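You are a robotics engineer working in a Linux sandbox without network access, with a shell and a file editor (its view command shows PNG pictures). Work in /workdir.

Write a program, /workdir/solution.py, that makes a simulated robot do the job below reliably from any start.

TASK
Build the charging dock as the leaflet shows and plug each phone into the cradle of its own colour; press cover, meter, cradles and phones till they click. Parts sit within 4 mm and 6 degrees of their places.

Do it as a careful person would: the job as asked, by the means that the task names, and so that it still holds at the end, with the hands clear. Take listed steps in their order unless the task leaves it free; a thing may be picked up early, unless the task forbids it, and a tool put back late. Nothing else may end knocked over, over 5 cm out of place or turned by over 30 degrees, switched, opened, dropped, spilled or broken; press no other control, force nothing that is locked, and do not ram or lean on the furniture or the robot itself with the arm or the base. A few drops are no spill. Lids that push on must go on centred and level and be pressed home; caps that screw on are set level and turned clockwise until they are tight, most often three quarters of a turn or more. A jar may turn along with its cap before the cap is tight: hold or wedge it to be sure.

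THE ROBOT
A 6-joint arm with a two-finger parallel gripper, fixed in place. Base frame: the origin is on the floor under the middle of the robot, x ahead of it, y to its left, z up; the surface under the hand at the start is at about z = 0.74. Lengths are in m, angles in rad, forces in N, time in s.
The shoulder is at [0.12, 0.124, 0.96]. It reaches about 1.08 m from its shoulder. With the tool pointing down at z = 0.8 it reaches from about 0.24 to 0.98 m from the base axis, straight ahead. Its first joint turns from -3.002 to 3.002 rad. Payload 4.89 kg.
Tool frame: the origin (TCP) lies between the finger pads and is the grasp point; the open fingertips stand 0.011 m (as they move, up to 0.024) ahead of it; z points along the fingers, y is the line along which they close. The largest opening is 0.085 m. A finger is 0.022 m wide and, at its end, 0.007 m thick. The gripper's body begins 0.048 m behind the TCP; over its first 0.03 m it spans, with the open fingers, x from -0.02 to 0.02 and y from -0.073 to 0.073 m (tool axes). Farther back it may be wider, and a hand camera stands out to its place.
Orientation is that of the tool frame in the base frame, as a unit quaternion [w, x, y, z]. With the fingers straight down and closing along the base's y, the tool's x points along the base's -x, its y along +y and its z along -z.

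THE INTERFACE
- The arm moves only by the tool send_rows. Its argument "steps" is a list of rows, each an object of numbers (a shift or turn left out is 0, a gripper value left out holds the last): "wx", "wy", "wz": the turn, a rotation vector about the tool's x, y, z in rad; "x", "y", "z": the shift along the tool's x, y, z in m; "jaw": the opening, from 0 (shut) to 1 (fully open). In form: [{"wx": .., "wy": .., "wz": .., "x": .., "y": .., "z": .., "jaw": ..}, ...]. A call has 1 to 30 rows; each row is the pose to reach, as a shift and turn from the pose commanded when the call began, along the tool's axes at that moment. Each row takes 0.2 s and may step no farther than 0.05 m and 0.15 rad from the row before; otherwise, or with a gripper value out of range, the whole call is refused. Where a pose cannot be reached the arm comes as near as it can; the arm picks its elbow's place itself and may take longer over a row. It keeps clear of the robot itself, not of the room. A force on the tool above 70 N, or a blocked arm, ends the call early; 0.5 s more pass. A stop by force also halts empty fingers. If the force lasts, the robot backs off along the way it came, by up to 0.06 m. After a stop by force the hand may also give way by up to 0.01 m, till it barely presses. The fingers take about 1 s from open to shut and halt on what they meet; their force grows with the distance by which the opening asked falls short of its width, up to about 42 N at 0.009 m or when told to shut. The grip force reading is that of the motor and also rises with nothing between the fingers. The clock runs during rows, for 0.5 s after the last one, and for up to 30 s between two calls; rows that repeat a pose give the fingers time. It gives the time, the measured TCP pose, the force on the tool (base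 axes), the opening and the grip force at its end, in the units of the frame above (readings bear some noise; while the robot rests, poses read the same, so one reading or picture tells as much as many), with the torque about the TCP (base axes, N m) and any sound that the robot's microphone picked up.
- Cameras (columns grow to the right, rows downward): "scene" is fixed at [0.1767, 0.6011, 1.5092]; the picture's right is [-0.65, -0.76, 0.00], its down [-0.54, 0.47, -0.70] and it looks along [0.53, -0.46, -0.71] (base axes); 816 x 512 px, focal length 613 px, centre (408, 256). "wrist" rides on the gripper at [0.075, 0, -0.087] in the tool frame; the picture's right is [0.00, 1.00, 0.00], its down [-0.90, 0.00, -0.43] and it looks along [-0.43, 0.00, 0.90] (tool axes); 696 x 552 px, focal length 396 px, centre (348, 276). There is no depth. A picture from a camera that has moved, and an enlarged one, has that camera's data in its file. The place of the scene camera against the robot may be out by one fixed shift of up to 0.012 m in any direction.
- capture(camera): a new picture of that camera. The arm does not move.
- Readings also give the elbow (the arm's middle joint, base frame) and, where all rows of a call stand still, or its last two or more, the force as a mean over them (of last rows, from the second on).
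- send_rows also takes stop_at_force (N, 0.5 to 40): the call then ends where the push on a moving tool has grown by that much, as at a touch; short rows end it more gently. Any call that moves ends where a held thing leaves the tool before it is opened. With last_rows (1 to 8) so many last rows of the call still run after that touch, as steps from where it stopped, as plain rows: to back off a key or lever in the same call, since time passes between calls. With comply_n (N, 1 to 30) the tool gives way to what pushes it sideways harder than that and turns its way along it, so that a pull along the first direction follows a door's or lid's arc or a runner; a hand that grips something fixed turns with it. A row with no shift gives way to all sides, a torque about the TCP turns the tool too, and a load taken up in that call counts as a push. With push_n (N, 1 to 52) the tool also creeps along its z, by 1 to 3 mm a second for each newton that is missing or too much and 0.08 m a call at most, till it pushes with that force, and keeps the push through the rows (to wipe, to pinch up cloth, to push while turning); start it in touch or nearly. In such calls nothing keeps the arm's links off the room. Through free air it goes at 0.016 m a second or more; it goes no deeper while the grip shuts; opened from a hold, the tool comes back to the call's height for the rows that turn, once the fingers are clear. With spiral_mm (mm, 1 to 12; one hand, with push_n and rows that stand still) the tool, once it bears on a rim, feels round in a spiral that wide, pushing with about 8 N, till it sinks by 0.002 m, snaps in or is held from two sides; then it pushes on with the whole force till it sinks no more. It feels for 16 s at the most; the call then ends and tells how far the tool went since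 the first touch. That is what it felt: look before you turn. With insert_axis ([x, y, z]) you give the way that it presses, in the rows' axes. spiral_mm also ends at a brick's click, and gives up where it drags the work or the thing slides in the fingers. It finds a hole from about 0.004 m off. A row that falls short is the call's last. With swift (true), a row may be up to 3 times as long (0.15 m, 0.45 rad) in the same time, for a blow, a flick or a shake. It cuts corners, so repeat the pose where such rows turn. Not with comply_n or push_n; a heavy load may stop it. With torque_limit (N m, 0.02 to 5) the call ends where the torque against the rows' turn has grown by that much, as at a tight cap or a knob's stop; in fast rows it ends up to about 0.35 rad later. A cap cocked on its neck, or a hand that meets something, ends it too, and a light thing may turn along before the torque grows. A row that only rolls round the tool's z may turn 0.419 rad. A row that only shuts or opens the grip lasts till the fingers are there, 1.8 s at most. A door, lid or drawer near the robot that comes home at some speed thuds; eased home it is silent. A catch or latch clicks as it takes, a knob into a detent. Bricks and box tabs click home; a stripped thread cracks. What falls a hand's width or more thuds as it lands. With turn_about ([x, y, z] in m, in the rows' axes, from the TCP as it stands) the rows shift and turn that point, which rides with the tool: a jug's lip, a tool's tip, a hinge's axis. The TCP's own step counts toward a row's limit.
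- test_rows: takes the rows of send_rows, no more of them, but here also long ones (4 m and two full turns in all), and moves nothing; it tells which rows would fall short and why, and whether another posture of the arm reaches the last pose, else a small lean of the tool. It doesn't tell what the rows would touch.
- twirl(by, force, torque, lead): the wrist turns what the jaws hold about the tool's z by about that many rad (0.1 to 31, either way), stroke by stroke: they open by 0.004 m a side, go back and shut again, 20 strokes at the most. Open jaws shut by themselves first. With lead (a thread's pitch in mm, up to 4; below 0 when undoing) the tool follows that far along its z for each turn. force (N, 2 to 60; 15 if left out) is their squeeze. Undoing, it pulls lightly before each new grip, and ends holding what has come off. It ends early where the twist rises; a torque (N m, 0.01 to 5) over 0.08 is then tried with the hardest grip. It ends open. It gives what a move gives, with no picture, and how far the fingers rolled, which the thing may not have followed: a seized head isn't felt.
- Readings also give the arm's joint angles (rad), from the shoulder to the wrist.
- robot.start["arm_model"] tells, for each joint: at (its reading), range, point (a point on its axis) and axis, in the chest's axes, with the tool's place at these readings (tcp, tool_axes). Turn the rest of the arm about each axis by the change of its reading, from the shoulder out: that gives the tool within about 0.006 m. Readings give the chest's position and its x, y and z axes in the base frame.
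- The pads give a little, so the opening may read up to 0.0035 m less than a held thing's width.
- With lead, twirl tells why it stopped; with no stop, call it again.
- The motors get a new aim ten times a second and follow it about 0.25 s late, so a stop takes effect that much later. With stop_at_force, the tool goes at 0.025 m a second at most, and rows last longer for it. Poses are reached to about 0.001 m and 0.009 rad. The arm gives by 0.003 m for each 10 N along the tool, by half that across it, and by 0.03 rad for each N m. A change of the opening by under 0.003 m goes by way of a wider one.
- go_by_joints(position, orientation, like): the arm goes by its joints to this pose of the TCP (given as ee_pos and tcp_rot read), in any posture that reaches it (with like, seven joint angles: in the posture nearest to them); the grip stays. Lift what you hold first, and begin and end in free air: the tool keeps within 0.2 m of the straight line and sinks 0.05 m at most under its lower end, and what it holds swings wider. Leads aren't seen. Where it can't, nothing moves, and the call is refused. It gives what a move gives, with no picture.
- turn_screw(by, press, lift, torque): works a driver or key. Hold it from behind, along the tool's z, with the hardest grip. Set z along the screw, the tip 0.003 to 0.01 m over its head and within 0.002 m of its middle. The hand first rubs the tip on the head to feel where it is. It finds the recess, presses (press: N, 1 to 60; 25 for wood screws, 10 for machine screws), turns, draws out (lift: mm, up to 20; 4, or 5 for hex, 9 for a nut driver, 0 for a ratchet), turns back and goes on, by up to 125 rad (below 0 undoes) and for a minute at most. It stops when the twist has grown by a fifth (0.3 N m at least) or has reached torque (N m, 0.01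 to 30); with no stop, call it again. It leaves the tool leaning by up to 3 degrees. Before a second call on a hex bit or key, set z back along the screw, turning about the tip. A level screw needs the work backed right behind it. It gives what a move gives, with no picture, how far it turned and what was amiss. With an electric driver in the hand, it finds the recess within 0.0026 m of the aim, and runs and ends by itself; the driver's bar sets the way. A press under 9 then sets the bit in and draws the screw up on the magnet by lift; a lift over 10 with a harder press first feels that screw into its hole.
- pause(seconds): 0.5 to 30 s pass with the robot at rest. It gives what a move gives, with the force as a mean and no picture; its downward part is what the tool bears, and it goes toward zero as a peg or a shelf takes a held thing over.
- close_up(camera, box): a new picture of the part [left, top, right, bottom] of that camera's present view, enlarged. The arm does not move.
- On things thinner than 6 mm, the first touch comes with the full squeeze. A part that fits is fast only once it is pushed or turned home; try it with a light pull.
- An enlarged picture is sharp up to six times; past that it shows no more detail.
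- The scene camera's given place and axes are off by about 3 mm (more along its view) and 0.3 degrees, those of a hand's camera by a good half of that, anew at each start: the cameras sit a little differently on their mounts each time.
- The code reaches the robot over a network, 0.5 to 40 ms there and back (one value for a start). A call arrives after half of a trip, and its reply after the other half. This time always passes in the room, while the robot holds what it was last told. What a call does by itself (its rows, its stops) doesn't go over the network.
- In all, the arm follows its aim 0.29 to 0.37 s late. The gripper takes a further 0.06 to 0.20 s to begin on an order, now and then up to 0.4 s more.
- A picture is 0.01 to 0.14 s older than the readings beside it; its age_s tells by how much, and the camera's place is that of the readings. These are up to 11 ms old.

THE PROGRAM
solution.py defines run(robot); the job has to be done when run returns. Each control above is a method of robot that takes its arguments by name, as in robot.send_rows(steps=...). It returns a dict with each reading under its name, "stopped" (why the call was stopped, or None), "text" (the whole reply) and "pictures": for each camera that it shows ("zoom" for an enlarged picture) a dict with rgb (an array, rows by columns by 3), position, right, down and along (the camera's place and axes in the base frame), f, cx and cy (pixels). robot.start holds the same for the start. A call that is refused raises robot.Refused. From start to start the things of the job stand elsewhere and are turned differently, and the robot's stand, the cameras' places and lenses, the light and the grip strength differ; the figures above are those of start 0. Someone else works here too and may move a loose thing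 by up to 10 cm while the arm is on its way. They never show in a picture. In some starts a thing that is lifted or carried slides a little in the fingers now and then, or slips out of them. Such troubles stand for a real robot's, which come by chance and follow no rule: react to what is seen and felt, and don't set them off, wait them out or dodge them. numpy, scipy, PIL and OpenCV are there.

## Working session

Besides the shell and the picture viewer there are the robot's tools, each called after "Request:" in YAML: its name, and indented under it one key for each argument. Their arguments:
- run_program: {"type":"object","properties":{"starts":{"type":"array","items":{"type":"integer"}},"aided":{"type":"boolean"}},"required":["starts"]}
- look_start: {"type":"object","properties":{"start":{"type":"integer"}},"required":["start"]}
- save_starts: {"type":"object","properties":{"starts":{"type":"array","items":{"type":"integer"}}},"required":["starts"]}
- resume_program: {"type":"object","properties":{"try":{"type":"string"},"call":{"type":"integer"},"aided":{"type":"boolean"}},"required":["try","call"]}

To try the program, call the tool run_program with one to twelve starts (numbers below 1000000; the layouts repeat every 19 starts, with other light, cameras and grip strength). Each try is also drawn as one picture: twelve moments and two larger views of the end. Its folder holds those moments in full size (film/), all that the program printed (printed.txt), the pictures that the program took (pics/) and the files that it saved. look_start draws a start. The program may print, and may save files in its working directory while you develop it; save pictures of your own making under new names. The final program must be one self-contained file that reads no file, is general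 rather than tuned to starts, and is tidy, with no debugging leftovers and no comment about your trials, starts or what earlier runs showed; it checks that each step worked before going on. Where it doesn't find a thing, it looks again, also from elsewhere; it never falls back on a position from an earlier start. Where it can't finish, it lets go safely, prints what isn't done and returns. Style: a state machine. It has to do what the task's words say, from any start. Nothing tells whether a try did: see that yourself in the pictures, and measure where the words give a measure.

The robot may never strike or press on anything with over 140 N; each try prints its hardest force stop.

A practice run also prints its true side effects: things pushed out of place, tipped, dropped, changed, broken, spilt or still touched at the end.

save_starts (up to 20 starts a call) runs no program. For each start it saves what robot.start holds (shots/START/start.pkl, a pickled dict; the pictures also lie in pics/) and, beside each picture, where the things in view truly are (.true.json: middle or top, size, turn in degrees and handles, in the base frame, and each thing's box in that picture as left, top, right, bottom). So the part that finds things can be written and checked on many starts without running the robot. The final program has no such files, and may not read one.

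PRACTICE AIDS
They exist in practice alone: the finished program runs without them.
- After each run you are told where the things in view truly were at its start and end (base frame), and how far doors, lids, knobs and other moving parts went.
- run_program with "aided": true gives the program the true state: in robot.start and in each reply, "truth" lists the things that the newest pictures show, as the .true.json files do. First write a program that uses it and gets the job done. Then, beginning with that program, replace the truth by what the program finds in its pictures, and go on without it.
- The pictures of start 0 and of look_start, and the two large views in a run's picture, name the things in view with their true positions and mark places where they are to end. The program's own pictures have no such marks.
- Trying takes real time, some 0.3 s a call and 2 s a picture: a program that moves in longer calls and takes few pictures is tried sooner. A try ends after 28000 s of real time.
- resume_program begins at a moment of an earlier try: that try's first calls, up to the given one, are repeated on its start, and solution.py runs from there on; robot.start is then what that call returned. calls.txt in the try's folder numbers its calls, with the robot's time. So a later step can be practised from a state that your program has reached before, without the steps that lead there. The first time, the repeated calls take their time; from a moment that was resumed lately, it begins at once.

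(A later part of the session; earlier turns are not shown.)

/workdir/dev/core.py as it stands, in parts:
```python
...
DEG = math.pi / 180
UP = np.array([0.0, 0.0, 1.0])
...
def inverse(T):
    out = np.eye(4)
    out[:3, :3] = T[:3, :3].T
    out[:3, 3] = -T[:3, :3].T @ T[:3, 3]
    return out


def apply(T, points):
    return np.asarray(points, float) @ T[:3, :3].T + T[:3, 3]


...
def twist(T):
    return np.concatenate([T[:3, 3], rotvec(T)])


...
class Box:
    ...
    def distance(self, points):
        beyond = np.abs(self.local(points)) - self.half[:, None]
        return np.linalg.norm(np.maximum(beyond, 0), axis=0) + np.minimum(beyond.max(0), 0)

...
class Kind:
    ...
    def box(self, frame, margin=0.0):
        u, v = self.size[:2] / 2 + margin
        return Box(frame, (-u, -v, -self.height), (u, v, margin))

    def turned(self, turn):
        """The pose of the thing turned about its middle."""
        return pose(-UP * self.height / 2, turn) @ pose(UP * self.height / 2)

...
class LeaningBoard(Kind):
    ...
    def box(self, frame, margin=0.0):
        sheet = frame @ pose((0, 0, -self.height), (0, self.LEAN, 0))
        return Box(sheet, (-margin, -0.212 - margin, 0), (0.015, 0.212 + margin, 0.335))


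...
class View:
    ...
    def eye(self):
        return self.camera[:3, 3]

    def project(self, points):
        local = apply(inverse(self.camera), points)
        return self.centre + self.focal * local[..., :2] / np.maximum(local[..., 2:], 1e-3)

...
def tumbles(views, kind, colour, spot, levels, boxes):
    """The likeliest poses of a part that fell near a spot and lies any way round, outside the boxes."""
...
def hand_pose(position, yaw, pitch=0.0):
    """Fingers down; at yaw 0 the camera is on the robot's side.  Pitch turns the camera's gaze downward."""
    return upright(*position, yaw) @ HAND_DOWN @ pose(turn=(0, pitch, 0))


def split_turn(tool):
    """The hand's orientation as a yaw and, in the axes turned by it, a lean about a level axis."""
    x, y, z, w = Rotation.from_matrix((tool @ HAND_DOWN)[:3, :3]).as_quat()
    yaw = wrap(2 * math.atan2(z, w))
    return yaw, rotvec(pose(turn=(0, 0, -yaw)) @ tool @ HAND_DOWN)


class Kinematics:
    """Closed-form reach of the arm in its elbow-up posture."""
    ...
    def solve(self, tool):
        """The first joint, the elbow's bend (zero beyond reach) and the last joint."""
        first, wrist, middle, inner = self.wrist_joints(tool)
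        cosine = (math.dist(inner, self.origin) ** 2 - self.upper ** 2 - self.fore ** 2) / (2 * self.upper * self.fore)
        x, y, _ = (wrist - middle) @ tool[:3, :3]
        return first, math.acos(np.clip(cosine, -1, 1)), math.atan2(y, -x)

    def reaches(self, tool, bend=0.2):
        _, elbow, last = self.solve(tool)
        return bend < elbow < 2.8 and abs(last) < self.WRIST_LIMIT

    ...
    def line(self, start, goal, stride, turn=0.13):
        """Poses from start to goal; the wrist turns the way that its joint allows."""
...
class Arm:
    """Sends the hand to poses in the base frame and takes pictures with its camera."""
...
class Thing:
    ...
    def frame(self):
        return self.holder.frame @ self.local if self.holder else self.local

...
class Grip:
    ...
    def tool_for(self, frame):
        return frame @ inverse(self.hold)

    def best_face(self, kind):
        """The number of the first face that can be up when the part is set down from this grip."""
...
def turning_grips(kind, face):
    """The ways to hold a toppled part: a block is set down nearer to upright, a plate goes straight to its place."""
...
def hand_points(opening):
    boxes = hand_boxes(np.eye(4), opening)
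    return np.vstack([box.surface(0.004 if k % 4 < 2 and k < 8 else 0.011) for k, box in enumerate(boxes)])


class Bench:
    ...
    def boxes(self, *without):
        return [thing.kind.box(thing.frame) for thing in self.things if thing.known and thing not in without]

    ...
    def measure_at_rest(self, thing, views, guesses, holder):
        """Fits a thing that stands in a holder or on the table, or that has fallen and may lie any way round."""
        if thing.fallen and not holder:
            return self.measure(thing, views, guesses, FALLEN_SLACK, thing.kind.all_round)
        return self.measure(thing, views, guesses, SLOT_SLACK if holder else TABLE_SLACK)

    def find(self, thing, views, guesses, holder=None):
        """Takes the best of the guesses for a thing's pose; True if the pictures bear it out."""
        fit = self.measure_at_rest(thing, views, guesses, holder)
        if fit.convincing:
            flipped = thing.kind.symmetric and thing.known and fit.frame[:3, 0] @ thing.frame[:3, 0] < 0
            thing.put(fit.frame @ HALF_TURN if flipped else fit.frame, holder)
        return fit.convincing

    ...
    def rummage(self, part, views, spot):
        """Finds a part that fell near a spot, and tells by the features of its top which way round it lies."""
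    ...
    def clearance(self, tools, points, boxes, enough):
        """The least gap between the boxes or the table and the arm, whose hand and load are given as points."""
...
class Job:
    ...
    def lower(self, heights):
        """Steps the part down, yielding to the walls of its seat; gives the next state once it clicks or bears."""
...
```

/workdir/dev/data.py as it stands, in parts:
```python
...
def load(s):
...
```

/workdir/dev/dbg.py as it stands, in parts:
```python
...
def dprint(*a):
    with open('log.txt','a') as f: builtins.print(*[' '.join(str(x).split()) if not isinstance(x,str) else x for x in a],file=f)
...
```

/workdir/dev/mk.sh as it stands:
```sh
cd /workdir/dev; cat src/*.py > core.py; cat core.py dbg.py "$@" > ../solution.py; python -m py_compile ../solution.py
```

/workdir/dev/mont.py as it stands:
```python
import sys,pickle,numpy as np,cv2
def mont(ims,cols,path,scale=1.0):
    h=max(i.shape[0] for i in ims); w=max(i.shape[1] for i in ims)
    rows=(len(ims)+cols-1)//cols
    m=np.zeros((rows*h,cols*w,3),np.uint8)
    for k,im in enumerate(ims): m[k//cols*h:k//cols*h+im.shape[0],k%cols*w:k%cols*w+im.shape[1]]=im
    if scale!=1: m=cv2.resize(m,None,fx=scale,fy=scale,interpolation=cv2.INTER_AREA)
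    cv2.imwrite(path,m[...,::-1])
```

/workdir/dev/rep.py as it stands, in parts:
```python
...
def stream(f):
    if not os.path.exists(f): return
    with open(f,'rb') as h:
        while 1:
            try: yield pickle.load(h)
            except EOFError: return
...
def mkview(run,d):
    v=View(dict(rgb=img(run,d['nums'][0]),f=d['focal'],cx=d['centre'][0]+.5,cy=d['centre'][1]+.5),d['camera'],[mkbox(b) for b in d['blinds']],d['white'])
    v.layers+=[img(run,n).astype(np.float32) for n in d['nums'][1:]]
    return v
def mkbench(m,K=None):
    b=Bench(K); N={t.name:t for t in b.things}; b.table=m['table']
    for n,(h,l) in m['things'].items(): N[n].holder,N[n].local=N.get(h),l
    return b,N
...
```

Request:
run_program:
  starts: [93,87]
  aided: true

```text
start 93: the program crashed; ended at 67 s after 22 calls; force stops 0; side effects: none; picture: runs/027_start93/film.png
truly, at the start (base frame, m): dock base middle [0.445, 0.062, 0.752], turned 178.0 degrees; power module middle [0.642, 0.013, 0.756], turned 0.0 degrees; divider middle [0.514, -0.11, 0.787], turned -12.0 degrees; divider middle [0.548, -0.117, 0.787], turned -12.0 degrees; divider middle [0.58, -0.124, 0.787], turned -12.0 degrees; divider middle [0.611, -0.131, 0.787], turned -12.0 degrees; divider middle [0.639, -0.137, 0.787], turned -12.0 degrees; divider middle [0.671, -0.144, 0.787], turned -12.0 degrees; module cover middle [0.725, 0.045, 0.756], turned -84.0 degrees; current meter middle [0.736, -0.045, 0.75], turned -151.0 degrees; red cradle middle [0.519, 0.378, 0.756], turned -2.0 degrees; red mended phone middle [0.632, 0.496, 0.822], turned 179.0 degrees; yellow cradle middle [0.746, 0.367, 0.756], turned -154.0 degrees; yellow mended phone middle [0.712, 0.494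, 0.822], turned 179.0 degrees; green cradle middle [0.664, 0.186, 0.756], turned -103.0 degrees; green mended phone middle [0.552, 0.498, 0.822], turned 179.0 degrees
truly, at the end (base frame, m): dock base middle [0.445, 0.062, 0.752], turned 178.0 degrees; power module middle [0.642, 0.013, 0.756], turned 0.0 degrees; divider middle [0.514, -0.11, 0.787], turned -12.0 degrees; divider middle [0.548, -0.117, 0.787], turned -12.0 degrees; divider middle [0.58, -0.124, 0.787], turned -12.0 degrees; divider middle [0.611, -0.131, 0.787], turned -12.0 degrees; divider middle [0.639, -0.137, 0.787], turned -12.0 degrees; divider middle [0.671, -0.144, 0.787], turned -12.0 degrees; module cover middle [0.725, 0.045, 0.756], turned -84.0 degrees; current meter middle [0.736, -0.045, 0.75], turned -151.0 degrees; red mended phone middle [0.632, 0.496, 0.822], turned 179.0 degrees; yellow cradle middle [0.746, 0.367, 0.756], turned -154.0 degrees; yellow mended phone middle [0.712, 0.494, 0.822], turned 179.0 degrees; green cradle middle [0.664, 0.186, 0.756], turned -103.0 degrees; green mended phone middle [0.552, 0.498, 0.822], turned 179.0 degrees; blue mended phone middle [0.672, 0.495, 0.822], turned 179.0 degrees
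Traceback (most recent call last):
  File "solution.py", line 1697, in run
    def run(robot): Job(_Spy(robot)).run()
                    ~~~~~~~~~~~~~~~~~~~~^^
  File "solution.py", line 1243, in run
    state = getattr(self, state.name.lower())()
  File "solution.py", line 1670, in g
    if st.name=='LOCATE' and s.grip and s.part.known: y,l=split_turn(s.grip.tool_for(s.part.frame)); dprint('  grip w %.0f yaw %.0f roll %.2f pitch %.2f at'%(s.grip.width*1000,y/DEG,l[0],l[1]),s.part.frame[:3,3]*1000,'up',s.part.frame[2,:3]*100,'askew'*s.grip.askew)
                                                                                                                                                                                                                                                     ~~~~~~~^~~~~~~~~~~~~
TypeError: can't multiply sequence by non-int of type 'numpy.bool'

start 87: the program crashed; ended at 64 s after 22 calls; force stops 0; side effects: none; picture: runs/027_start87/film.png
truly, at the start (base frame, m): dock base middle [0.569, 0.177, 0.752], turned 82.0 degrees; power module middle [0.819, 0.011, 0.756], turned 84.0 degrees; divider middle [0.477, -0.151, 0.785], turned 16.0 degrees; divider middle [0.511, -0.141, 0.786], turned 16.0 degrees; divider middle [0.542, -0.133, 0.786], turned 16.0 degrees; divider middle [0.57, -0.125, 0.786], turned 16.0 degrees; divider middle [0.6, -0.116, 0.787], turned 16.0 degrees; divider middle [0.631, -0.108, 0.787], turned 16.0 degrees; module cover middle [0.732, -0.037, 0.756], turned 75.0 degrees; current meter middle [0.561, -0.28, 0.748], turned 8.0 degrees; red cradle middle [0.804, 0.21, 0.756], turned -153.0 degrees; red mended phone middle [0.625, 0.438, 0.821], turned -177.0 degrees; yellow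 cradle middle [0.691, 0.156, 0.756], turned -161.0 degrees; yellow mended phone middle [0.705, 0.442, 0.822], turned -177.0 degrees; green cradle middle [0.816, 0.106, 0.756], turned -26.0 degrees; green mended phone middle [0.545, 0.433, 0.821], turned -177.0 degrees
truly, at the end (base frame, m): dock base middle [0.569, 0.177, 0.752], turned 82.0 degrees; power module middle [0.819, 0.011, 0.756], turned 84.0 degrees; divider middle [0.477, -0.151, 0.785], turned 16.0 degrees; divider middle [0.511, -0.141, 0.786], turned 16.0 degrees; divider middle [0.542, -0.133, 0.786], turned 16.0 degrees; divider middle [0.57, -0.125, 0.786], turned 16.0 degrees; divider middle [0.6, -0.116, 0.787], turned 16.0 degrees; divider middle [0.631, -0.108, 0.787], turned 16.0 degrees; module cover middle [0.732, -0.037, 0.756], turned 75.0 degrees; current meter middle [0.561, -0.28, 0.748], turned 8.0 degrees; red cradle middle [0.804, 0.21, 0.756], turned -153.0 degrees; red mended phone middle [0.625, 0.438, 0.821], turned -177.0 degrees; yellow cradle middle [0.691, 0.156, 0.756], turned -161.0 degrees; yellow mended phone middle [0.705, 0.442, 0.822], turned -177.0 degrees; green cradle middle [0.816, 0.106, 0.756], turned -26.0 degrees; green mended phone middle [0.545, 0.433, 0.821], turned -177.0 degrees
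Traceback (most recent call last):
  File "solution.py", line 1697, in run
    def run(robot): Job(_Spy(robot)).run()
                    ~~~~~~~~~~~~~~~~~~~~^^
  File "solution.py", line 1243, in run
    state = getattr(self, state.name.lower())()
  File "solution.py", line 1670, in g
    if st.name=='LOCATE' and s.grip and s.part.known: y,l=split_turn(s.grip.tool_for(s.part.frame)); dprint('  grip w %.0f yaw %.0f roll %.2f pitch %.2f at'%(s.grip.width*1000,y/DEG,l[0],l[1]),s.part.frame[:3,3]*1000,'up',s.part.frame[2,:3]*100,'askew'*s.grip.askew)
                                                                                                                                                                                                                                                     ~~~~~~~^~~~~~~~~~~~~
TypeError: can't multiply sequence by non-int of type 'numpy.bool'
```

```bash
cd /workdir/dev; sed -i "s/'askew'\*s.grip.askew/'askew'*bool(s.grip.askew)/" dbg.py; sh mk.sh exp11.py
```

```text
(no output)
```

Request:
run_program:
  starts: [93,87]
  aided: true

```text
start 93: the program ran to its end; ended at 1764 s after 974 calls; force stops 0; side effects: wd cradle0 is still touched; picture: runs/028_start93/film.png
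truly, at the start (base frame, m): dock base middle [0.445, 0.062, 0.752], turned 178.0 degrees; power module middle [0.642, 0.013, 0.756], turned 0.0 degrees; divider middle [0.514, -0.11, 0.787], turned -12.0 degrees; divider middle [0.548, -0.117, 0.787], turned -12.0 degrees; divider middle [0.58, -0.124, 0.787], turned -12.0 degrees; divider middle [0.611, -0.131, 0.787], turned -12.0 degrees; divider middle [0.639, -0.137, 0.787], turned -12.0 degrees; divider middle [0.671, -0.144, 0.787], turned -12.0 degrees; module cover middle [0.725, 0.045, 0.756], turned -84.0 degrees; current meter middle [0.736, -0.045, 0.75], turned -151.0 degrees; red cradle middle [0.519, 0.378, 0.756], turned -2.0 degrees; red mended phone middle [0.632, 0.496, 0.822], turned 179.0 degrees; yellow cradle middle [0.746, 0.367, 0.756], turned -154.0 degrees; yellow mended phone middle [0.712, 0.494, 0.822], turned 179.0 degrees; green cradle middle [0.664, 0.186, 0.756], turned -103.0 degrees; green mended phone middle [0.552, 0.498, 0.822], turned 179.0 degrees
truly, at the end (base frame, m): dock base middle [0.445, 0.062, 0.752], turned 178.0 degrees; power module middle [0.327, 0.067, 0.766], turned 178.0 degrees; divider middle [0.514, -0.11, 0.787], turned -12.0 degrees; divider middle [0.548, -0.117, 0.787], turned -12.0 degrees; divider middle [0.58, -0.124, 0.787], turned -12.0 degrees; divider middle [0.611, -0.131, 0.787], turned -12.0 degrees; divider middle [0.639, -0.137, 0.787], turned -12.0 degrees; divider middle [0.671, -0.144, 0.787], turned -12.0 degrees; module cover middle [0.685, 0.041, 0.756], turned -33.0 degrees; current meter middle [0.736, -0.045, 0.75], turned -151.0 degrees; red cradle middle [0.463, 0.324, 0.924], turned 4.0 degrees; red mended phone middle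 [0.632, 0.496, 0.822], turned 179.0 degrees; yellow cradle middle [0.522, 0.059, 0.772], turned -2.0 degrees; yellow mended phone middle [0.712, 0.494, 0.822], turned 179.0 degrees; green cradle middle [0.48, 0.061, 0.771], turned 178.0 degrees; green mended phone middle [0.552, 0.498, 0.822], turned 179.0 degrees
Not done: cover, meter, blue cradle, red cradle, divider 1, divider 2, divider 3, divider 4, divider 5, divider 6, purple phone, blue phone, green phone, yellow phone, red phone

start 87: the program ran to its end; ended at 2384 s after 1196 calls; force stops 0; side effects: none; picture: runs/028_start87/film.png
truly, at the start (base frame, m): dock base middle [0.569, 0.177, 0.752], turned 82.0 degrees; power module middle [0.819, 0.011, 0.756], turned 84.0 degrees; divider middle [0.477, -0.151, 0.785], turned 16.0 degrees; divider middle [0.511, -0.141, 0.786], turned 16.0 degrees; divider middle [0.542, -0.133, 0.786], turned 16.0 degrees; divider middle [0.57, -0.125, 0.786], turned 16.0 degrees; divider middle [0.6, -0.116, 0.787], turned 16.0 degrees; divider middle [0.631, -0.108, 0.787], turned 16.0 degrees; module cover middle [0.732, -0.037, 0.756], turned 75.0 degrees; current meter middle [0.561, -0.28, 0.748], turned 8.0 degrees; red cradle middle [0.804, 0.21, 0.756], turned -153.0 degrees; red mended phone middle [0.625, 0.438, 0.821], turned -177.0 degrees; yellow cradle middle [0.691, 0.156, 0.756], turned -161.0 degrees; yellow mended phone middle [0.705, 0.442, 0.822], turned -177.0 degrees; green cradle middle [0.816, 0.106, 0.756], turned -26.0 degrees; green mended phone middle [0.545, 0.433, 0.821], turned -177.0 degrees
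truly, at the end (base frame, m): dock base middle [0.569, 0.177, 0.752], turned 83.0 degrees; power module middle [0.664, 0.052, 0.77], turned 58.0 degrees; divider middle [0.476, -0.153, 0.785], turned 16.0 degrees; divider middle [0.51, -0.144, 0.786], turned 16.0 degrees; divider middle [0.541, -0.135, 0.786], turned 16.0 degrees; divider middle [0.568, -0.129, 0.786], turned 16.0 degrees; divider middle [0.603, -0.118, 0.787], turned 16.0 degrees; divider middle [0.63, -0.11, 0.787], turned 16.0 degrees; module cover middle [0.74, -0.04, 0.756], turned 76.0 degrees; current meter middle [0.567, -0.026, 0.764], turned -44.0 degrees; red cradle middle [0.554, 0.059, 0.771], turned -97.0 degrees; red mended phone middle [0.625, 0.438, 0.821], turned -177.0 degrees; yellow cradle middle [0.559, 0.101, 0.771], turned 83.0 degrees; yellow mended phone middle [0.705, 0.442, 0.822], turned -177.0 degrees; green cradle middle [0.565, 0.142, 0.771], turned -97.0 degrees; green mended phone middle [0.545, 0.433, 0.821], turned -177.0 degrees
Not done: power module, cover, meter, purple cradle, blue cradle, yellow cradle, divider 1, divider 2, divider 3, divider 4, divider 5, divider 6, purple phone, blue phone, green phone, yellow phone, red phone
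```

```bash
cd /workdir/dev; cat > drops.py <<'EOF'
import sys,re,glob
for f in sorted(glob.glob(f'/workdir/runs/{sys.argv[1]}*/log.txt')):
    print('==',f.split('/')[-2]); out=''
    for l in open(f):
        l=l.strip()
        if m:=re.match(r'\[(\d+) t=\d+\] (\w+) ?(.*)',l):
            if m[2] in('AIM','INSERT','PRESS','CARRY','GRASP','CHECK','PUSH','CALIBRATE'): out+=m[2][0].lower()
            else: out+=' '+m[2][:3]+(m[1] if m[2] in('SEARCH',) else '')
        elif l.startswith('rummage'): out+='('+re.sub(r'\.\d*','',l[l.find('True') if 'True' in l else l.find('False'):]).replace('True','').replace('  ',' ')+')'
        elif l.startswith('DROPPED'): out+=' DROP'
        elif l.startswith('fit') and out.endswith('LOC'): out+='%s/%s'%(l.split()[1],l.split()[-5][1:])
        elif l.startswith('grip w') and 'askew' in l: out+='*'
        elif l.startswith('RESULT'): print(out[:int(sys.argv[2]) if len(sys.argv)>2 else 700],'\n  ->',l[:60]); out=''
    print(out[:700])
EOF
python drops.py 028 520
```

```text
== 028_start87
 SURc LOCm001/.99g DROP SEA29( [669 -20 762 ] [100 -1 1]) LOCm002/.57*g PAR LOCm003/.89*g PAR LOCm004/.79*g PAR LOCm005/.90*g PAR LOCm006/.92*g PAR LOCm007/.93*g PAR LOCm008/.86*g PAR LOCm009/.88*g 
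  -> RESULT power module FAILED {'LOCATE': 9, 'SEARCH': 1, 'PARK'
 LOCm010/.89g DROP SEA131( [ 577 -236 747] [ -2 8 -99]) LOCm011/.69*g PAR LOCm012/.65*g PAR LOCm013/.13* SEA166(False) SUR 
  -> RESULT meter FAILED {'LOCATE': 4, 'SEARCH': 2, 'PARK': 2}
 LOCm014/.71g DROP SEA219( [526 -43 752] [-99 -4 3]) LOCm015/.63*g LOCm016/.64*g SUR LOCm017/.70*g PARc PARc PARc PARc PARc PARc PARc 
  -> RESULT purple cradle FAILED {'LOCATE': 4, 'SEARCH': 1, 'PARK
 LOCm018/.93g DROP SEA465( [679 357 751] [-99 -0 -12]) LOCm019/.63*g PAR LOCm020/.94*g PAR LOCm021/.93*g PAR LOCm022/.91*g PAR LOCm023/.96*g PAR LOCm024/.85*g PAR LOCm025/.86*g PAR LOCm026/.91*g 
  -> RESULT blue cradle FAILED {'LOCATE': 9, 'SEARCH': 1, 'PARK':
 LOCm027/.93g DROP SEA566( [758 94 752] [99 0 -3]) LOCm028/.67*g PAR LOCm029/.72*g PAR LOCm030/.53gc ALIaipcpcpcpc LOCm042/.61gc ALIaipcpcpcpc 
  -> RESULT green cradle done {'LOCATE': 5, 'SEARCH': 1, 'PARK': 
 LOCm054/.98g DROP SEA766( [780 149 752] [99 0 5]) LOCm055/.75*g PAR LOCm056/.74*g PAR LOCm057/.57gc ALIaipcpcpcpc LOC SEA869( [559 100 770] [ -2 2 -99]) LOC SEA881( [559 100 770] [ 2 -2 -99]) LOC SEA893( [558 101 770] [ -1 0 -100 ]) LOC SEA905( [559 100 770] [ 3 -2 -99]) LOC SEA917( [559 101 769] [ 0 -3 -99]) LOC SEA929( [559 100 769] [ -2 2 -99]) LOC SEA941( [559 101 769] [ -0 1 -100 ]) LOC 
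  -> RESULT yellow cradle FAILED {'LOCATE': 12, 'SEARCH': 9, 'PAR
 LOCm069/.97g DROP SEA962( [749 123 752] [-100 -0 -1]) LOCm070/.69*g PAR LOCm071/.68*g PAR LOCm072/.54gc ALIaipcpcpcpc LOCm084/.49*g PAR LOCm085/.55gc ALIaipcpcpcpc 
  -> RESULT red cradle done {'LOCATE': 6, 'SEARCH': 1, 'PARK': 3,
 FIN
== 028_start93
 SURc LOCm001/.99g DROP SEA29( [414 272 753] [ 0 -0 100 ]) LOCm002/.95gc ALIaipc 
  -> RESULT power module done {'LOCATE': 2, 'SEARCH': 1, 'ALIGN':
 LOCm008/.98g DROP SEA71cpcpcpc LOCm017/.09 SEA122(False) SUR LOCm018/.09g LOCm019/.09 SEA177(False) 
  -> RESULT cover FAILED {'LOCATE': 4, 'SEARCH': 3}
 LOCm020/.91g DROP SEA222( [422 260 750] [100 0 -0]) LOCm021/.72*g PAR LOCm022/.60*g PAR LOCm023/.55gc ALIaipcpcpcpc LOCm035/.62gc ALIaiaiaiaia ALIaiaiaiaiaia ALIaipcpcpcpc 
  -> RESULT purple cradle done {'LOCATE': 5, 'SEARCH': 1, 'PARK':
 LOCm053/.89g DROP SEA438( [373 291 750] [100 0 -0]) LOCm054/.74*g PAR LOCm055/.72*g LOCm056/.72*g PAR LOCm057/.54gc ALIaipcpcpcpc LOC SEA565( [439 62 770] [ 6 1 -99]) LOC SEA577( [439 62 770] [ 4 0 -99]) LOC SEA589( [438 62 770] [ 4 0 -99]) LOC SEA601( [438 62 770] [ -4 1 -99]) LOC SEA613( [439 62 770] [ 5 -1 -99]) LOC SEA625( [439 62 770] [ -5 1 -99]) LOC SEA637( [438 62 770] [ -4 1 -99]) LOC 
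  -> RESULT blue cradle FAILED {'LOCATE': 13, 'SEARCH': 9, 'PARK'
 LOCm069/.99g DROP SEA658( [659 263 749] [ 98 -1 -18]) LOC SEA670( [658 262 752] [99 0 6]) LOCm070/.76*g PAR LOCm071/.89*g PAR LOCm072/.77gc ALIaipc 
  -> RESULT green cradle done {'LOCATE': 5, 'SEARCH': 2, 'PARK': 
 LOCm078/.99g DROP SEA738( [666 271 752] [100 -0 -1 ]) LOCm079/.78*g PAR LOCm080/.73*g PAR LOCm081/.58gc ALIaipcpcpcpc LOCm093/.63*g PAR LOCm094/.69gc ALIaipcpcpcpc 
  -> RESULT yellow cradle done {'LOCATE': 6, 'SEARCH': 1, 'PARK':
 LOCm106/.98g DROP SEA943( [554 276 752] [-99 -0 -3]) LOCm107/.80*g PARc PARc PARc PARc PARc PARc PARc FIN
```

```bash
cd /workdir/dev; cat > t_rum.py <<'EOF'
from rep import *
import sys,time
run='/workdir/runs/'+sys.argv[1]; rows=[]
for m in stream(run+'/rummage.pkl'):
    if str(m['n']) not in sys.argv[2:]: 
        if len(sys.argv)==2: print(m['n'],m['thing'],len(m['views']))
        continue
    b,N=mkbench(m); p=N[m['thing']]; p.fallen=True; views=[mkview(run,d) for d in m['views']]; kind=p.kind
    turns=[kind.turned(t) for t in (np.zeros(3),*math.pi*np.eye(3))]; fits=[]
    for g in tumbles(views,kind,p.colour,m['spot'],(b.table,b.table+.022),b.boxes(p))[:2]:
        for t in turns:
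            f=b.measure_at_rest(p,views,[g@t],None); fits.append(f)
            print(m['n'],p.name,apply(f.frame,(0,0,-kind.height/2))*1000,f.frame[2,:3]*100,'z',f.frame[:2,2]*100,'sup %.2f seen %.2f merit %.2f ev %.2f'%(f.support,f.seen,f.merit,f.seen*(2*f.support-1)+f.merit/2))
    f=max(fits,key=lambda f:f.seen*(2*f.support-1)+f.merit/2); c=apply(f.frame,(0,0,-kind.height/2)); ims=[]
    for v in views:
        u=v.project(c).astype(int); im=np.pad(v.rgb.astype(np.uint8),((150,150),(150,150),(0,0)))[u[1]+100:u[1]+200,u[0]+100:u[0]+200]
        ims.append(cv2.resize(im,(220,220),interpolation=cv2.INTER_CUBIC))
    rows.append(np.hstack(ims+[ims[0]*0]*(6-len(ims))))
if rows: cv2.imwrite('/tmp/s.png',np.vstack(rows)[...,::-1])
EOF
export OMP_NUM_THREADS=1; python t_rum.py 028_start93 | head -30 | tr '\n' ';'; echo; python t_rum.py 028_start93 235 451 578 671
```

```text
42 power module 6;159 cover 4;214 cover 4;235 purple cradle 6;459 blue cradle 5;578 blue cradle 6;590 blue cradle 6;602 blue cradle 6;614 blue cradle 6;626 blue cradle 6;638 blue cradle 6;650 blue cradle 6;671 green cradle 6;683 green cradle 6;751 yellow cradle 6;956 red cradle 6;
235 purple cradle [422.5 260.8 750.3] [100.    0.2  -0.5] z [ 85.6 -51.7] sup 0.87 seen 0.50 merit 0.61 ev 0.67
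235 purple cradle [422.6 260.8 750.3] [100.   -0.2  -0.2] z [-85.6  51.7] sup 0.89 seen 0.50 merit 0.48 ev 0.63
235 purple cradle [422.6 260.8 750.3] [-100.     0.2   -0.2] z [-85.6  51.7] sup 0.89 seen 0.50 merit 0.48 ev 0.63
235 purple cradle [422.5 260.8 750.3] [-100.    -0.2   -0.5] z [ 85.6 -51.7] sup 0.87 seen 0.50 merit 0.61 ev 0.67
235 purple cradle [422.6 260.8 750.3] [100.   -0.2  -0.2] z [-85.6  51.7] sup 0.89 seen 0.50 merit 0.48 ev 0.63
235 purple cradle [422.5 260.8 750.3] [100.    0.2  -0.5] z [ 85.6 -51.7] sup 0.87 seen 0.50 merit 0.61 ev 0.67
235 purple cradle [422.5 260.8 750.3] [-100.    -0.3   -0.5] z [ 85.6 -51.7] sup 0.87 seen 0.50 merit 0.61 ev 0.67
235 purple cradle [422.6 260.8 750.3] [-100.     0.2   -0.2] z [-85.6  51.7] sup 0.89 seen 0.50 merit 0.48 ev 0.63
578 blue cradle [438.9  62.4 770.2] [ 4.6 -0.2 99.9] z [-4.5  0.4] sup 0.69 seen 0.57 merit 0.63 ev 0.54
578 blue cradle [439.1  62.4 770.3] [  5.6   0.3 -99.8] z [ 5.6 -0.6] sup 0.97 seen 0.27 merit 0.81 ev 0.66
578 blue cradle [439.1  62.4 770.3] [ -5.6  -0.3 -99.8] z [ 5.6 -0.6] sup 0.97 seen 0.27 merit 0.81 ev 0.66
578 blue cradle [438.9  62.4 770.2] [-4.6  0.2 99.9] z [-4.5  0.4] sup 0.69 seen 0.57 merit 0.63 ev 0.54
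578 blue cradle [439.2  63.  770.9] [ 6.7 -6.7 99.5] z [-6.4  7.1] sup 0.64 seen 0.61 merit 0.57 ev 0.45
578 blue cradle [439.1  62.2 770.4] [  6.4   1.7 -99.8] z [ 6.3 -2. ] sup 0.96 seen 0.29 merit 0.80 ev 0.66
578 blue cradle [439.6  69.6 773.8] [ -9.7 -27.4 -95.7] z [  8.1 -27.9] sup 0.65 seen 0.35 merit 0.54 ev 0.37
578 blue cradle [439.   62.4 770.3] [-5.4  1.3 99.8] z [-5.3  1.5] sup 0.69 seen 0.58 merit 0.63 ev 0.54
671 green cradle [659.9 263.  749.3] [ 98.3  -1.  -18.4] z [-89.  -41.7] sup 0.86 seen 0.60 merit 0.74 ev 0.80
671 green cradle [658.9 262.7 751.5] [99.3 -0.6 11.7] z [89.8 42.3] sup 0.90 seen 0.33 merit 0.76 ev 0.65
671 green cradle [659.3 262.9 751.5] [-98.8   0.7  15.7] z [89.3 42.1] sup 0.93 seen 0.39 merit 0.79 ev 0.72
671 green cradle [659.9 263.  749.3] [-98.3   1.  -18.3] z [-89.  -41.7] sup 0.86 seen 0.60 merit 0.74 ev 0.80
671 green cradle [657.7 262.1 752.2] [100.   -0.7   1.9] z [90.4 42.8] sup 0.94 seen 0.40 merit 0.71 ev 0.71
671 green cradle [660.2 263.2 749.1] [ 97.5  -1.1 -22. ] z [-88.3 -41.6] sup 0.84 seen 0.45 merit 0.58 ev 0.59
671 green cradle [660.2 263.2 749.1] [-97.5   1.1 -22. ] z [-88.2 -41.6] sup 0.83 seen 0.45 merit 0.58 ev 0.59
671 green cradle [659.4 262.9 751.3] [-98.7  -0.1  15.9] z [89.3 42.1] sup 0.91 seen 0.39 merit 0.77 ev 0.70
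```

View /tmp/s.png

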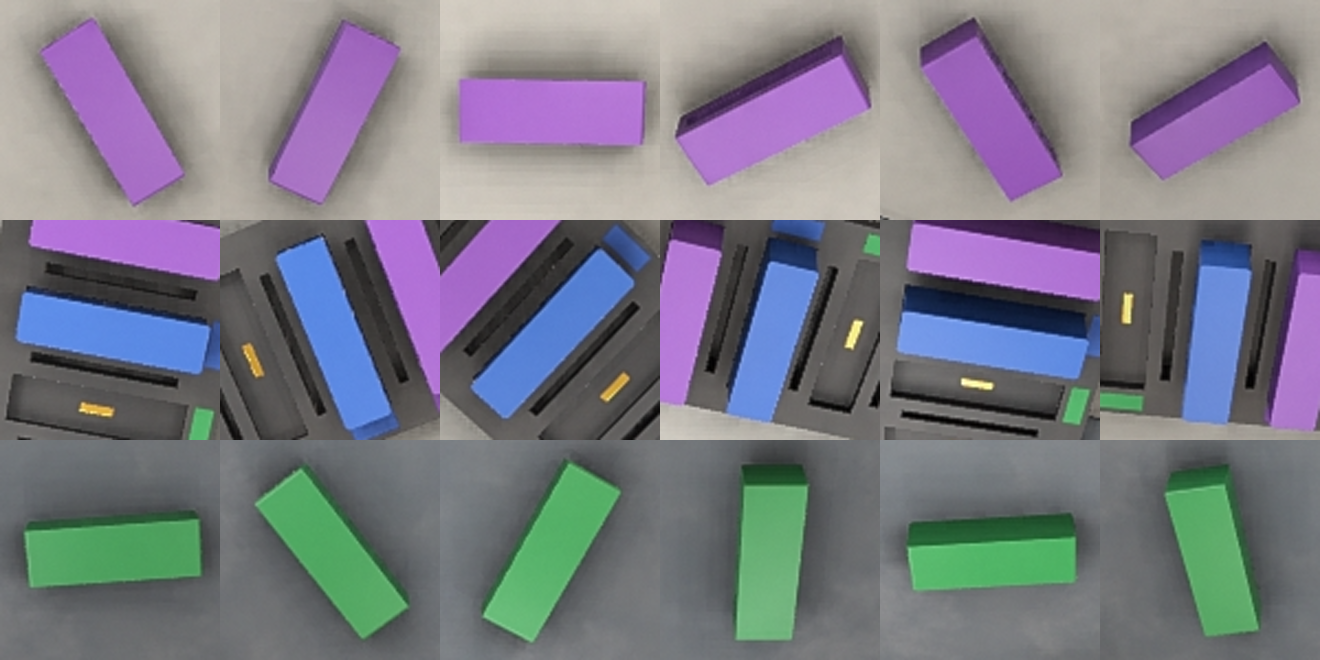

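```bash
cd /workdir/dev; grep -h "grip w\|RESULT" ../runs/028_start87/log.txt | cut -c1-110 | sed -n '2,7p;11,27p'; grep -n -A9 "m017" ../runs/028_start87/log.txt | cut -c1-150 | head -14;  grep -n -A12 "m107" ../runs/028_start93/log.txt | cut -c1-170; grep -n -A9 "DROPPED cover" ../runs/028_start93/log.txt | cut -c1-150; grep -B12 -A3 m013 ../runs/028_start87/log.txt | cut -c1-150; cat sheet.py
```

```text
  grip w 28 yaw -32 roll 0.00 pitch -0.29 at [661.7 -32.3 762.6] up [99.9 -3.4 -0.1] askew
  grip w 40 yaw 149 roll 0.00 pitch -0.40 at [686.2 34.7 769.8] up [ -0.2 100. -1.5] askew
  grip w 40 yaw 149 roll 0.00 pitch -0.40 at [687.6 34.7 769.5] up [ -0.3 100. -1.4] askew
  grip w 40 yaw 149 roll 0.00 pitch -0.41 at [680.1 46.3 769.5] up [ -0.3 100. -1.5] askew
  grip w 40 yaw 149 roll 0.00 pitch -0.41 at [679.9 43.6 769.5] up [ -0.3 100. -1.7] askew
  grip w 40 yaw 149 roll 0.00 pitch -0.40 at [679.3 45.1 769.6] up [ -0.3 100. -1.5] askew
  grip w 30 yaw -82 roll -0.00 pitch -0.00 at [ 561.4 -280.1 755.8] up [ -0. -0. 100.] 
  grip w 30 yaw 178 roll 0.02 pitch -0.10 at [ 579.7 -236. 740.9] up [ -2. 3.1 -99.9] askew
  grip w 16 yaw -46 roll -0.00 pitch -0.00 at [ 567.3 -212. 761.1] up [ -0.5 100. -0.1] askew
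  grip w 30 yaw -136 roll 0.00 pitch -0.52 at [569.7 -21.5 762.4] up [ 0. 100. 0.] askew
  RESULT meter FAILED {'LOCATE': 4, 'SEARCH': 2, 'PARK': 2}
  grip w 22 yaw 7 roll 0.00 pitch -0.26 at [902.3 418.7 769.7] up [ 0. 0.3 100. ] 
  grip w 28 yaw -40 roll 0.02 pitch -0.31 at [535.3 -32.3 753.1] up [-99.8 -5.1 2.2] askew
  grip w 28 yaw -40 roll 0.02 pitch -0.32 at [535.2 -32.3 752.8] up [-99.8 -6.1 1.9] askew
  grip w 28 yaw -40 roll 0.02 pitch -0.28 at [535.1 -32.8 751. ] up [-100. -2.1 1.5] askew
  RESULT purple cradle FAILED {'LOCATE': 4, 'SEARCH': 1, 'PARK': 8}
  grip w 22 yaw -49 roll 0.01 pitch -0.00 at [705.7 281.9 769.8] up [ 1.1 -0.1 100. ] 
  grip w 28 yaw 26 roll 0.10 pitch -0.25 at [685. 343.5 751.8] up [-99.5 -0.6 -10.2] askew
  grip w 22 yaw 31 roll -0.00 pitch -0.39 at [713.2 295.6 781.9] up [ -0. -100. -0.3] askew
  grip w 22 yaw 31 roll -0.00 pitch -0.39 at [712.7 295.5 781.4] up [ -0.1 -100. 0.1] askew
  grip w 22 yaw 31 roll -0.00 pitch -0.39 at [713. 295.9 781.2] up [ -0. -100. 0.2] askew
  grip w 22 yaw 31 roll -0.00 pitch -0.39 at [711.5 298.6 781.3] up [ -0. -100. 0.2] askew
  grip w 22 yaw 31 roll -0.00 pitch -0.39 at [712.4 297.4 781.2] up [ -0. -100. 0.3] askew
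200:  fit m017 d= purple cradle [ -0.2 -0.6 -1. -4.3 -25.3 -12.5] merit 0.70 sup 0.91 seen 0.35
201-  grip w 28 yaw -40 roll 0.02 pitch -0.28 at [535.1 -32.8 751. ] up [-100. -2.1 1.5] askew
202-[277 t=608] GRASP 
203-  grip 28.2 F 31.4 [ 0.2 0.1 -0.1]
204-[281 t=614] PARK 
205-  >> 282 ["out of reach, approached as far as the arm can: row 22 (row 22: the arm would meet the robot's body; short by 0.0 m and 0.105 rad)"]
206-  at [507. -31.7 837.6] [0.8 0.1 0.7]
207-  >> 284 ["out of reach, approached as far as the arm can: row 7 (row 7: the arm would meet the robot's body; short by 0.0 m and 0.122 rad)"]
208-  at [509.7 -20.9 857.6] [ 0.9 0.4 -0.6]
209-  >> 285 ["out of reach, approached as far as the arm can: row 1 (row 1: the arm would meet the robot's body; short by 0.002 m and 0.122 rad)"]
1187:  fit m107 d= red cradle [ -0.2 -0.5 0.5 3.1 -31.2 9.4] merit 0.80 sup 0.93 seen 0.35
1188-  grip w 28 yaw 94 roll -0.00 pitch -0.25 at [539.6 276.2 751.9] up [-100. 0.8 -0.4] askew
1189-[957 t=1712] GRASP 
1190-  >> 958 ['hardest press of base, trunk or arm so far: 65 N', 'stops so far: 1']
1191-  >> 959 ['hardest press of base, trunk or arm so far: 65 N', 'stops so far: 1']
1192-  >> 960 ['hardest press of base, trunk or arm so far: 65 N', 'stops so far: 1']
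1193-  grip 28.1 F 22.7 [-0.1 0. 0.1]
1194-  >> 961 ['hardest press of base, trunk or arm so far: 65 N', 'stops so far: 1']
1195-[961 t=1718] PARK 
1196-  >> 962 ["out of reach, approached as far as the arm can: row 16 (row 16: the arm would meet the robot's body; short by 0.001 m and 0.07 rad)", 'hardest press of ba
1197-  at [520.8 269.2 838.2] [ 0.3 0.1 -0.1]
1198-  >> 963 ["out of reach, approached as far as the arm can: row 1 (row 1: the arm would meet the robot's body; short by 0.021 m and 0.0 rad)", 'hardest press of base,
1199-  at [520.9 269. 846.9] [ 0. -0.5 -0.1]
53:  DROPPED cover [701.6 51.4 821.3]
54-[71 t=159] SEARCH 
55-  recover cover False None 
56-  recover cover True dock [323.9 67.2 790. ]
57-[75 t=165] CHECK 
58-  fit m009 d= dock [-0.1 0.5 -0. -1.1 0.2 -0. ] merit 0.85 sup 1.00 seen 0.44
59-  fit m010 d= cover [ 5. -1.6 -0.3 2.4 -4.8 2.5] merit 0.10 sup 0.52 seen 0.75
60-[77 t=172] PUSH 
61-  at [322.8 101.3 873.8] [0.1 0.7 0.2]
62-  at [322.4 99.8 818.5] [-0.2 -0.6 -0.7]
[154 t=312] LOCATE meter
  fit m012 d= meter [-0.4 -1.3 2.2 0.8 22.5 -4.5] merit 0.65 sup 0.77 seen 0.35
  grip w 16 yaw -46 roll -0.00 pitch -0.00 at [ 567.3 -212. 761.1] up [ -0.5 100. -0.1] askew
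[156 t=316] GRASP 
  grip 15.7 F 31.3 [ 0.3 -0.2 0.1]
[160 t=322] PARK 
  at [561.8 -25.9 840.5] [ 0.7 0.1 -1.2]
  >> 162 ["stopped in row 2: the force on the tool changed by as much as was asked; the commanded pose now lies on the row's line, as far along as the
  at [562.8 -27.5 789.6] [-0.8 0.2 0.3]
  at [562.7 -27.6 788.3] [ 0.1 -0.2 0.1]
  at [562.9 -27.9 841.7] [-0.4 0. -0.6]
[164 t=330] LOCATE meter
  fit m013 d= meter [ 2.5 -1.6 -4.1 2.7 2.1 -1.4] merit 0.13 sup 0.78 seen 0.65
  grip w 30 yaw -136 roll 0.00 pitch -0.52 at [569.7 -21.5 762.4] up [ 0. 100. 0.] askew
[166 t=334] SEARCH 
  recover meter False None 
import sys,glob,cv2,numpy as np
from mont import mont
run=sys.argv[1]; ims=[]
for n in sys.argv[2:]:
    if n.isdigit(): f=sorted(glob.glob(f'../runs/{run}/m{int(n):03d}_*'))[0]
    elif '/' in n and ':' in n: r,k=n.split('/:'); f=sorted(glob.glob(f'../runs/{r}/m{int(k):03d}_*'))[0]
    else: f=sorted(glob.glob(f'../runs/{run}/{n}'))[0]
    im=cv2.imread(f)[...,::-1].copy()
    if im.shape[1]>900: im=cv2.resize(im,None,fx=816/im.shape[1],fy=816/im.shape[1],interpolation=cv2.INTER_AREA)
    cv2.putText(im,f.split('/')[-1][:34],(5,20),0,0.6,(255,255,0),2); ims.append(im)
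mont(ims,2 if len(ims)<=4 else 3,'/tmp/s.png',1.0 if len(ims)<=4 else 0.8)
```

```bash
cd /workdir/dev; grep -n -m1 -B7 "hardest press" ../runs/028_start93/log.txt | cut -c1-260; grep -h "meet the robot" ../runs/02[0-6]*/log.txt | wc -l; grep -h "out of reach" ../runs/028*/log.txt | sed 's/.*row [0-9]*: //; s/;.*//' | sort | uniq -c; cat > t_turn.py <<'EOF'
from rep import *
import sys,time
run='/workdir/runs/'+sys.argv[1]
ns=sorted(int(f.split('state')[-1][:-4]) for f in glob.glob(run+'/state*.pkl')); n=min(x for x in ns if x>=int(sys.argv[2]))
m=pickle.load(open(run+f'/state{n}.pkl','rb')); K=Kinematics(m['start']); b,N=mkbench(m,K); p=N[m['part']]
print(n,m['state'],p.name,p.frame[:3,3]*1000,p.frame[2,:3]*100,[(t.name,int(1000*t.kind.box(t.frame).distance(p.frame[:3,3])[0])) for t in b.things if t.known and t is not p and t.kind.box(t.frame).distance(p.frame[:3,3])<0.12])
boxes=b.boxes(p)
for c,g in sorted(turning_grips(p.kind,p.upper_face),key=lambda o:o[0])[:14]:
    t=g.tool_for(p.frame); y,l=split_turn(t)
    print('%.1f'%c,g.best_face(p.kind),g.width,'yaw %.0f'%(y/DEG),l[:2]/DEG,K.reaches(t),np.array(K.solve(t))*10,'gap %.1f table %.1f'%(1000*b.clearance([t],hand_points(g.opening),boxes,.02),1000*b.clearance([t],hand_points(g.opening),[],.02)))
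EOF
python t_turn.py 028_start87 70;  python t_turn.py 028_start87 510
```

```text
700-[693 t=1279] LOCATE green cradle
701-  fit m071 d= green cradle [ 3.8 0.9 -0.9 6.3 3.3 -1.7] merit 0.89 sup 0.90 seen 0.62
702-  grip w 22 yaw -155 roll 0.00 pitch -0.38 at [648.1 249. 781.4] up [ 0.2 -100. 0.6] askew
703-[695 t=1284] GRASP 
704-  grip 22.0 F 22.9 [0.1 0.1 0.1]
705-[699 t=1289] PARK 
706-  at [583.3 261.9 819.9] [ 0.2 -0.4 0. ]
707:  >> 702 ['the forearm leant on something, up to 66 N', 'hardest press of base, trunk or arm so far: 65 N', 'stops so far: 1', 'stopped in row 2: the arm was blocked (forearm on something outside); the commanded pose is now the measured one', 'STOPPED stop
0
      2 joint 1 at its end (1 is at the shoulder)
      1 joint 4 at its end (1 is at the shoulder)
     60 the arm can't take that pose from this posture
     94 the arm would meet the robot's body
71 LOCATE power module [680.3  43.7 768.4] [  0. 100.   0.] [('divider rack', 113), ('dock', 70), ('cover', 56), ('green cradle', 112), ('yellow cradle', 70)]
1.1 0 0.04 yaw 149 [ -0.  -22.3] True [ -2.   15.  -28.2] gap 20.0 table 20.0
1.2 0 0.04 yaw 149 [ -0.  -22.3] True [ -2.   14.9 -28.2] gap 20.0 table 20.0
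1.3 0 0.04 yaw 149 [ -0.  -22.3] True [ -2.   14.8 -28.2] gap 20.0 table 20.0
1.3 0 0.04 yaw 149 [  0.  -29.8] True [ -2.1  13.9 -28.5] gap 20.0 table 20.0
1.4 0 0.04 yaw 149 [ -0.  -22.3] True [ -2.   14.7 -28.2] gap 20.0 table 20.0
1.4 0 0.04 yaw 149 [  0.  -29.8] True [ -2.1  13.8 -28.5] gap 20.0 table 20.0
1.6 0 0.04 yaw 149 [  0.  -29.8] True [ -2.1  13.7 -28.5] gap 20.0 table 20.0
1.6 0 0.04 yaw 149 [  0.  -37.2] True [ -2.2  12.7 -28.8] gap 20.0 table 20.0
1.7 0 0.04 yaw 149 [  0.  -29.8] True [ -2.2  13.5 -28.5] gap 20.0 table 20.0
1.7 0 0.04 yaw 149 [  0.  -37.2] True [ -2.2  12.6 -28.8] gap 20.0 table 20.0
1.8 0 0.04 yaw 149 [  0.  -37.2] True [ -2.3  12.4 -28.9] gap 20.0 table 20.0
1.9 0 0.04 yaw 149 [  0.  -44.7] True [ -2.3  11.4 -29.2] gap 20.0 table 20.0
1.9 0 0.04 yaw 149 [  0.  -37.2] True [ -2.3  12.3 -28.9] gap 20.0 table 20.0
2.0 0 0.04 yaw 149 [  0.  -44.7] True [ -2.3  11.3 -29.2] gap 20.0 table 20.0
517 LOCATE blue cradle [713.  295.9 781.2] [  -0.  -100.     0.2] [('phone rack', 99), ('dock', 71), ('yellow cradle', 99), ('red cradle', 82), ('blue phone', 116), ('yellow phone', 110)]
0.9 0 0.022 yaw 31 [ -0.  -22.2] True [ 2.  17.4 -3.1] gap 20.0 table 20.0
1.0 0 0.022 yaw 31 [ -0.  -22.2] True [ 1.9 17.5 -3.2] gap 20.0 table 20.0
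1.1 0 0.022 yaw 31 [ -0.  -22.2] True [ 1.9 17.7 -3.2] gap 20.0 table 20.0
1.1 0 0.022 yaw 31 [ -0.  -29.7] True [ 1.8 18.3 -3.1] gap 20.0 table 20.0
1.2 0 0.022 yaw 31 [ -0.  -22.2] True [ 1.9 17.8 -3.2] gap 20.0 table 20.0
1.2 0 0.022 yaw 31 [ -0.  -29.7] True [ 1.8 18.4 -3.1] gap 20.0 table 20.0
1.4 0 0.022 yaw 31 [ -0.  -29.7] True [ 1.8 18.5 -3.1] gap 20.0 table 20.0
1.4 0 0.022 yaw 31 [ -0.  -37.1] True [ 1.6 19.  -3. ] gap 20.0 table 20.0
1.5 0 0.022 yaw 31 [ -0.  -29.7] True [ 1.7 18.6 -3.2] gap 20.0 table 20.0
1.5 0 0.022 yaw 31 [ -0.  -37.1] True [ 1.6 19.1 -3. ] gap 20.0 table 20.0
1.6 0 0.022 yaw 31 [ -0.  -37.1] True [ 1.6 19.2 -3.1] gap 20.0 table 20.0
1.7 0 0.022 yaw 31 [ -0.  -44.6] True [ 1.4 19.5 -2.8] gap 20.0 table 20.0
1.7 0 0.022 yaw 31 [ -0.  -37.1] True [ 1.6 19.3 -3.1] gap 20.0 table 20.0
1.8 0 0.022 yaw 31 [ -0.  -44.6] True [ 1.4 19.6 -2.9] gap 20.0 table 20.0
```

```bash
cd /workdir/dev; cat > exp12.py <<'EOF'
def run(robot):
    arm=Arm(robot); K=arm.kinematics; out=[]; rng=np.random.default_rng(1)
    for i in range(700):
        r,b=rng.uniform(0.38,0.85),rng.uniform(-0.5,0.6); yaw=rng.uniform(-math.pi,math.pi); pitch=rng.choice([-0.65,-0.5,0.7,0.92,0.92,-0.7])
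        goal=hand_pose((r*math.cos(b),r*math.sin(b),rng.uniform(0.76,0.88)),yaw,pitch)
        if not K.reaches(goal): continue
        mid=hand_pose(goal[:3,3]+UP*0.05,yaw,0)
        poses=K.line(arm.aim,mid,0.1,0.3)+K.line(mid,goal,0.1,0.1)
        if not all(map(K.reaches,poses)) or len(poses)>30: continue
        rows=[dict(zip(("x","y","z","wx","wy","wz"),map(float,twist(inverse(arm.aim)@T)))) for T in poses]
        try: o=robot.test_rows(steps=rows)
        except robot.Refused as e: dprint('REF',e); continue
        out.append((poses,o['text']))
    pickle.dump((out,{k:robot.start[k] for k in('arm_model','chest position')}),open('map.pkl','wb'))
EOF
sh mk.sh exp12.py
```

```text
(no output)
```

Request:
run_program:
  starts: [93]
  aided: true

```text
start 93: the program ran to its end; ended at 9 s after 606 calls; force stops 0; side effects: none; picture: runs/029_start93/film.png
truly, at the start (base frame, m): dock base middle [0.445, 0.062, 0.752], turned 178.0 degrees; power module middle [0.642, 0.013, 0.756], turned 0.0 degrees; divider middle [0.514, -0.11, 0.787], turned -12.0 degrees; divider middle [0.548, -0.117, 0.787], turned -12.0 degrees; divider middle [0.58, -0.124, 0.787], turned -12.0 degrees; divider middle [0.611, -0.131, 0.787], turned -12.0 degrees; divider middle [0.639, -0.137, 0.787], turned -12.0 degrees; divider middle [0.671, -0.144, 0.787], turned -12.0 degrees; module cover middle [0.725, 0.045, 0.756], turned -84.0 degrees; current meter middle [0.736, -0.045, 0.75], turned -151.0 degrees; red cradle middle [0.519, 0.378, 0.756], turned -2.0 degrees; red mended phone middle [0.632, 0.496, 0.822], turned 179.0 degrees; yellow cradle middle [0.746, 0.367, 0.756], turned -154.0 degrees; yellow mended phone middle [0.712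, 0.494, 0.822], turned 179.0 degrees; green cradle middle [0.664, 0.186, 0.756], turned -103.0 degrees; green mended phone middle [0.552, 0.498, 0.822], turned 179.0 degrees
truly, at the end (base frame, m): dock base middle [0.445, 0.062, 0.752], turned 178.0 degrees; power module middle [0.642, 0.013, 0.756], turned 0.0 degrees; divider middle [0.514, -0.11, 0.787], turned -12.0 degrees; divider middle [0.548, -0.117, 0.787], turned -12.0 degrees; divider middle [0.58, -0.124, 0.787], turned -12.0 degrees; divider middle [0.611, -0.131, 0.787], turned -12.0 degrees; divider middle [0.639, -0.137, 0.787], turned -12.0 degrees; divider middle [0.671, -0.144, 0.787], turned -12.0 degrees; module cover middle [0.725, 0.045, 0.756], turned -84.0 degrees; current meter middle [0.736, -0.045, 0.75], turned -151.0 degrees; red cradle middle [0.519, 0.378, 0.756], turned -2.0 degrees; red mended phone middle [0.632, 0.496, 0.822], turned 179.0 degrees; yellow cradle middle [0.746, 0.367, 0.756], turned -154.0 degrees; yellow mended phone middle [0.712, 0.494, 0.822], turned 179.0 degrees; green cradle middle [0.664, 0.186, 0.756], turned -103.0 degrees; green mended phone middle [0.552, 0.498, 0.822], turned 179.0 degrees
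```

```bash
cd /workdir/dev; python - <<'EOF'
import pickle,re,collections
out,st=pickle.load(open('../runs/029_start93/map.pkl','rb')); print(len(out))
c=collections.Counter(re.sub(r'[\d.]+','#',t)[:230] for _,t in out)
for k,v in c.most_common(6): print(v,k)
print([t for _,t in out if 'body' in t][0][:700])
EOF
```

```text
606
592 every row is in reach
4 would fall short: row #, #, #, #, #, #, #, # (row #: joint # at its end (# is at the shoulder); short by # m and # rad; another posture of the arm reaches the last pose)
4 would fall short: row #, #, #, #, #, #, #, #, #, #, # (row #: joint # at its end (# is at the shoulder); short by # m and # rad; another posture of the arm reaches the last pose)
2 would fall short: row #, #, #, #, #, #, # (row #: joint # at its end (# is at the shoulder); short by # m and # rad; another posture of the arm reaches the last pose)
1 would fall short: row #, #, #, #, #, # (row #: joint # at its end (# is at the shoulder); short by # m and # rad; another posture of the arm reaches the last pose)
1 would fall short: row #, #, #, #, #, #, #, #, #, #, # (row #: joint # at its end (# is at the shoulder); short by # m and # rad; no clear posture reaches the last pose from here; it does with the tool turned by [#, -#, #] rad abou
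would fall short: row 19 (row 19: the arm would meet the robot's body; short by 0.004 m and 0.07 rad; no clear posture reaches the last pose from here; it does with the tool turned by [0.14, -0.087, 0.209] rad about the base axes)
```

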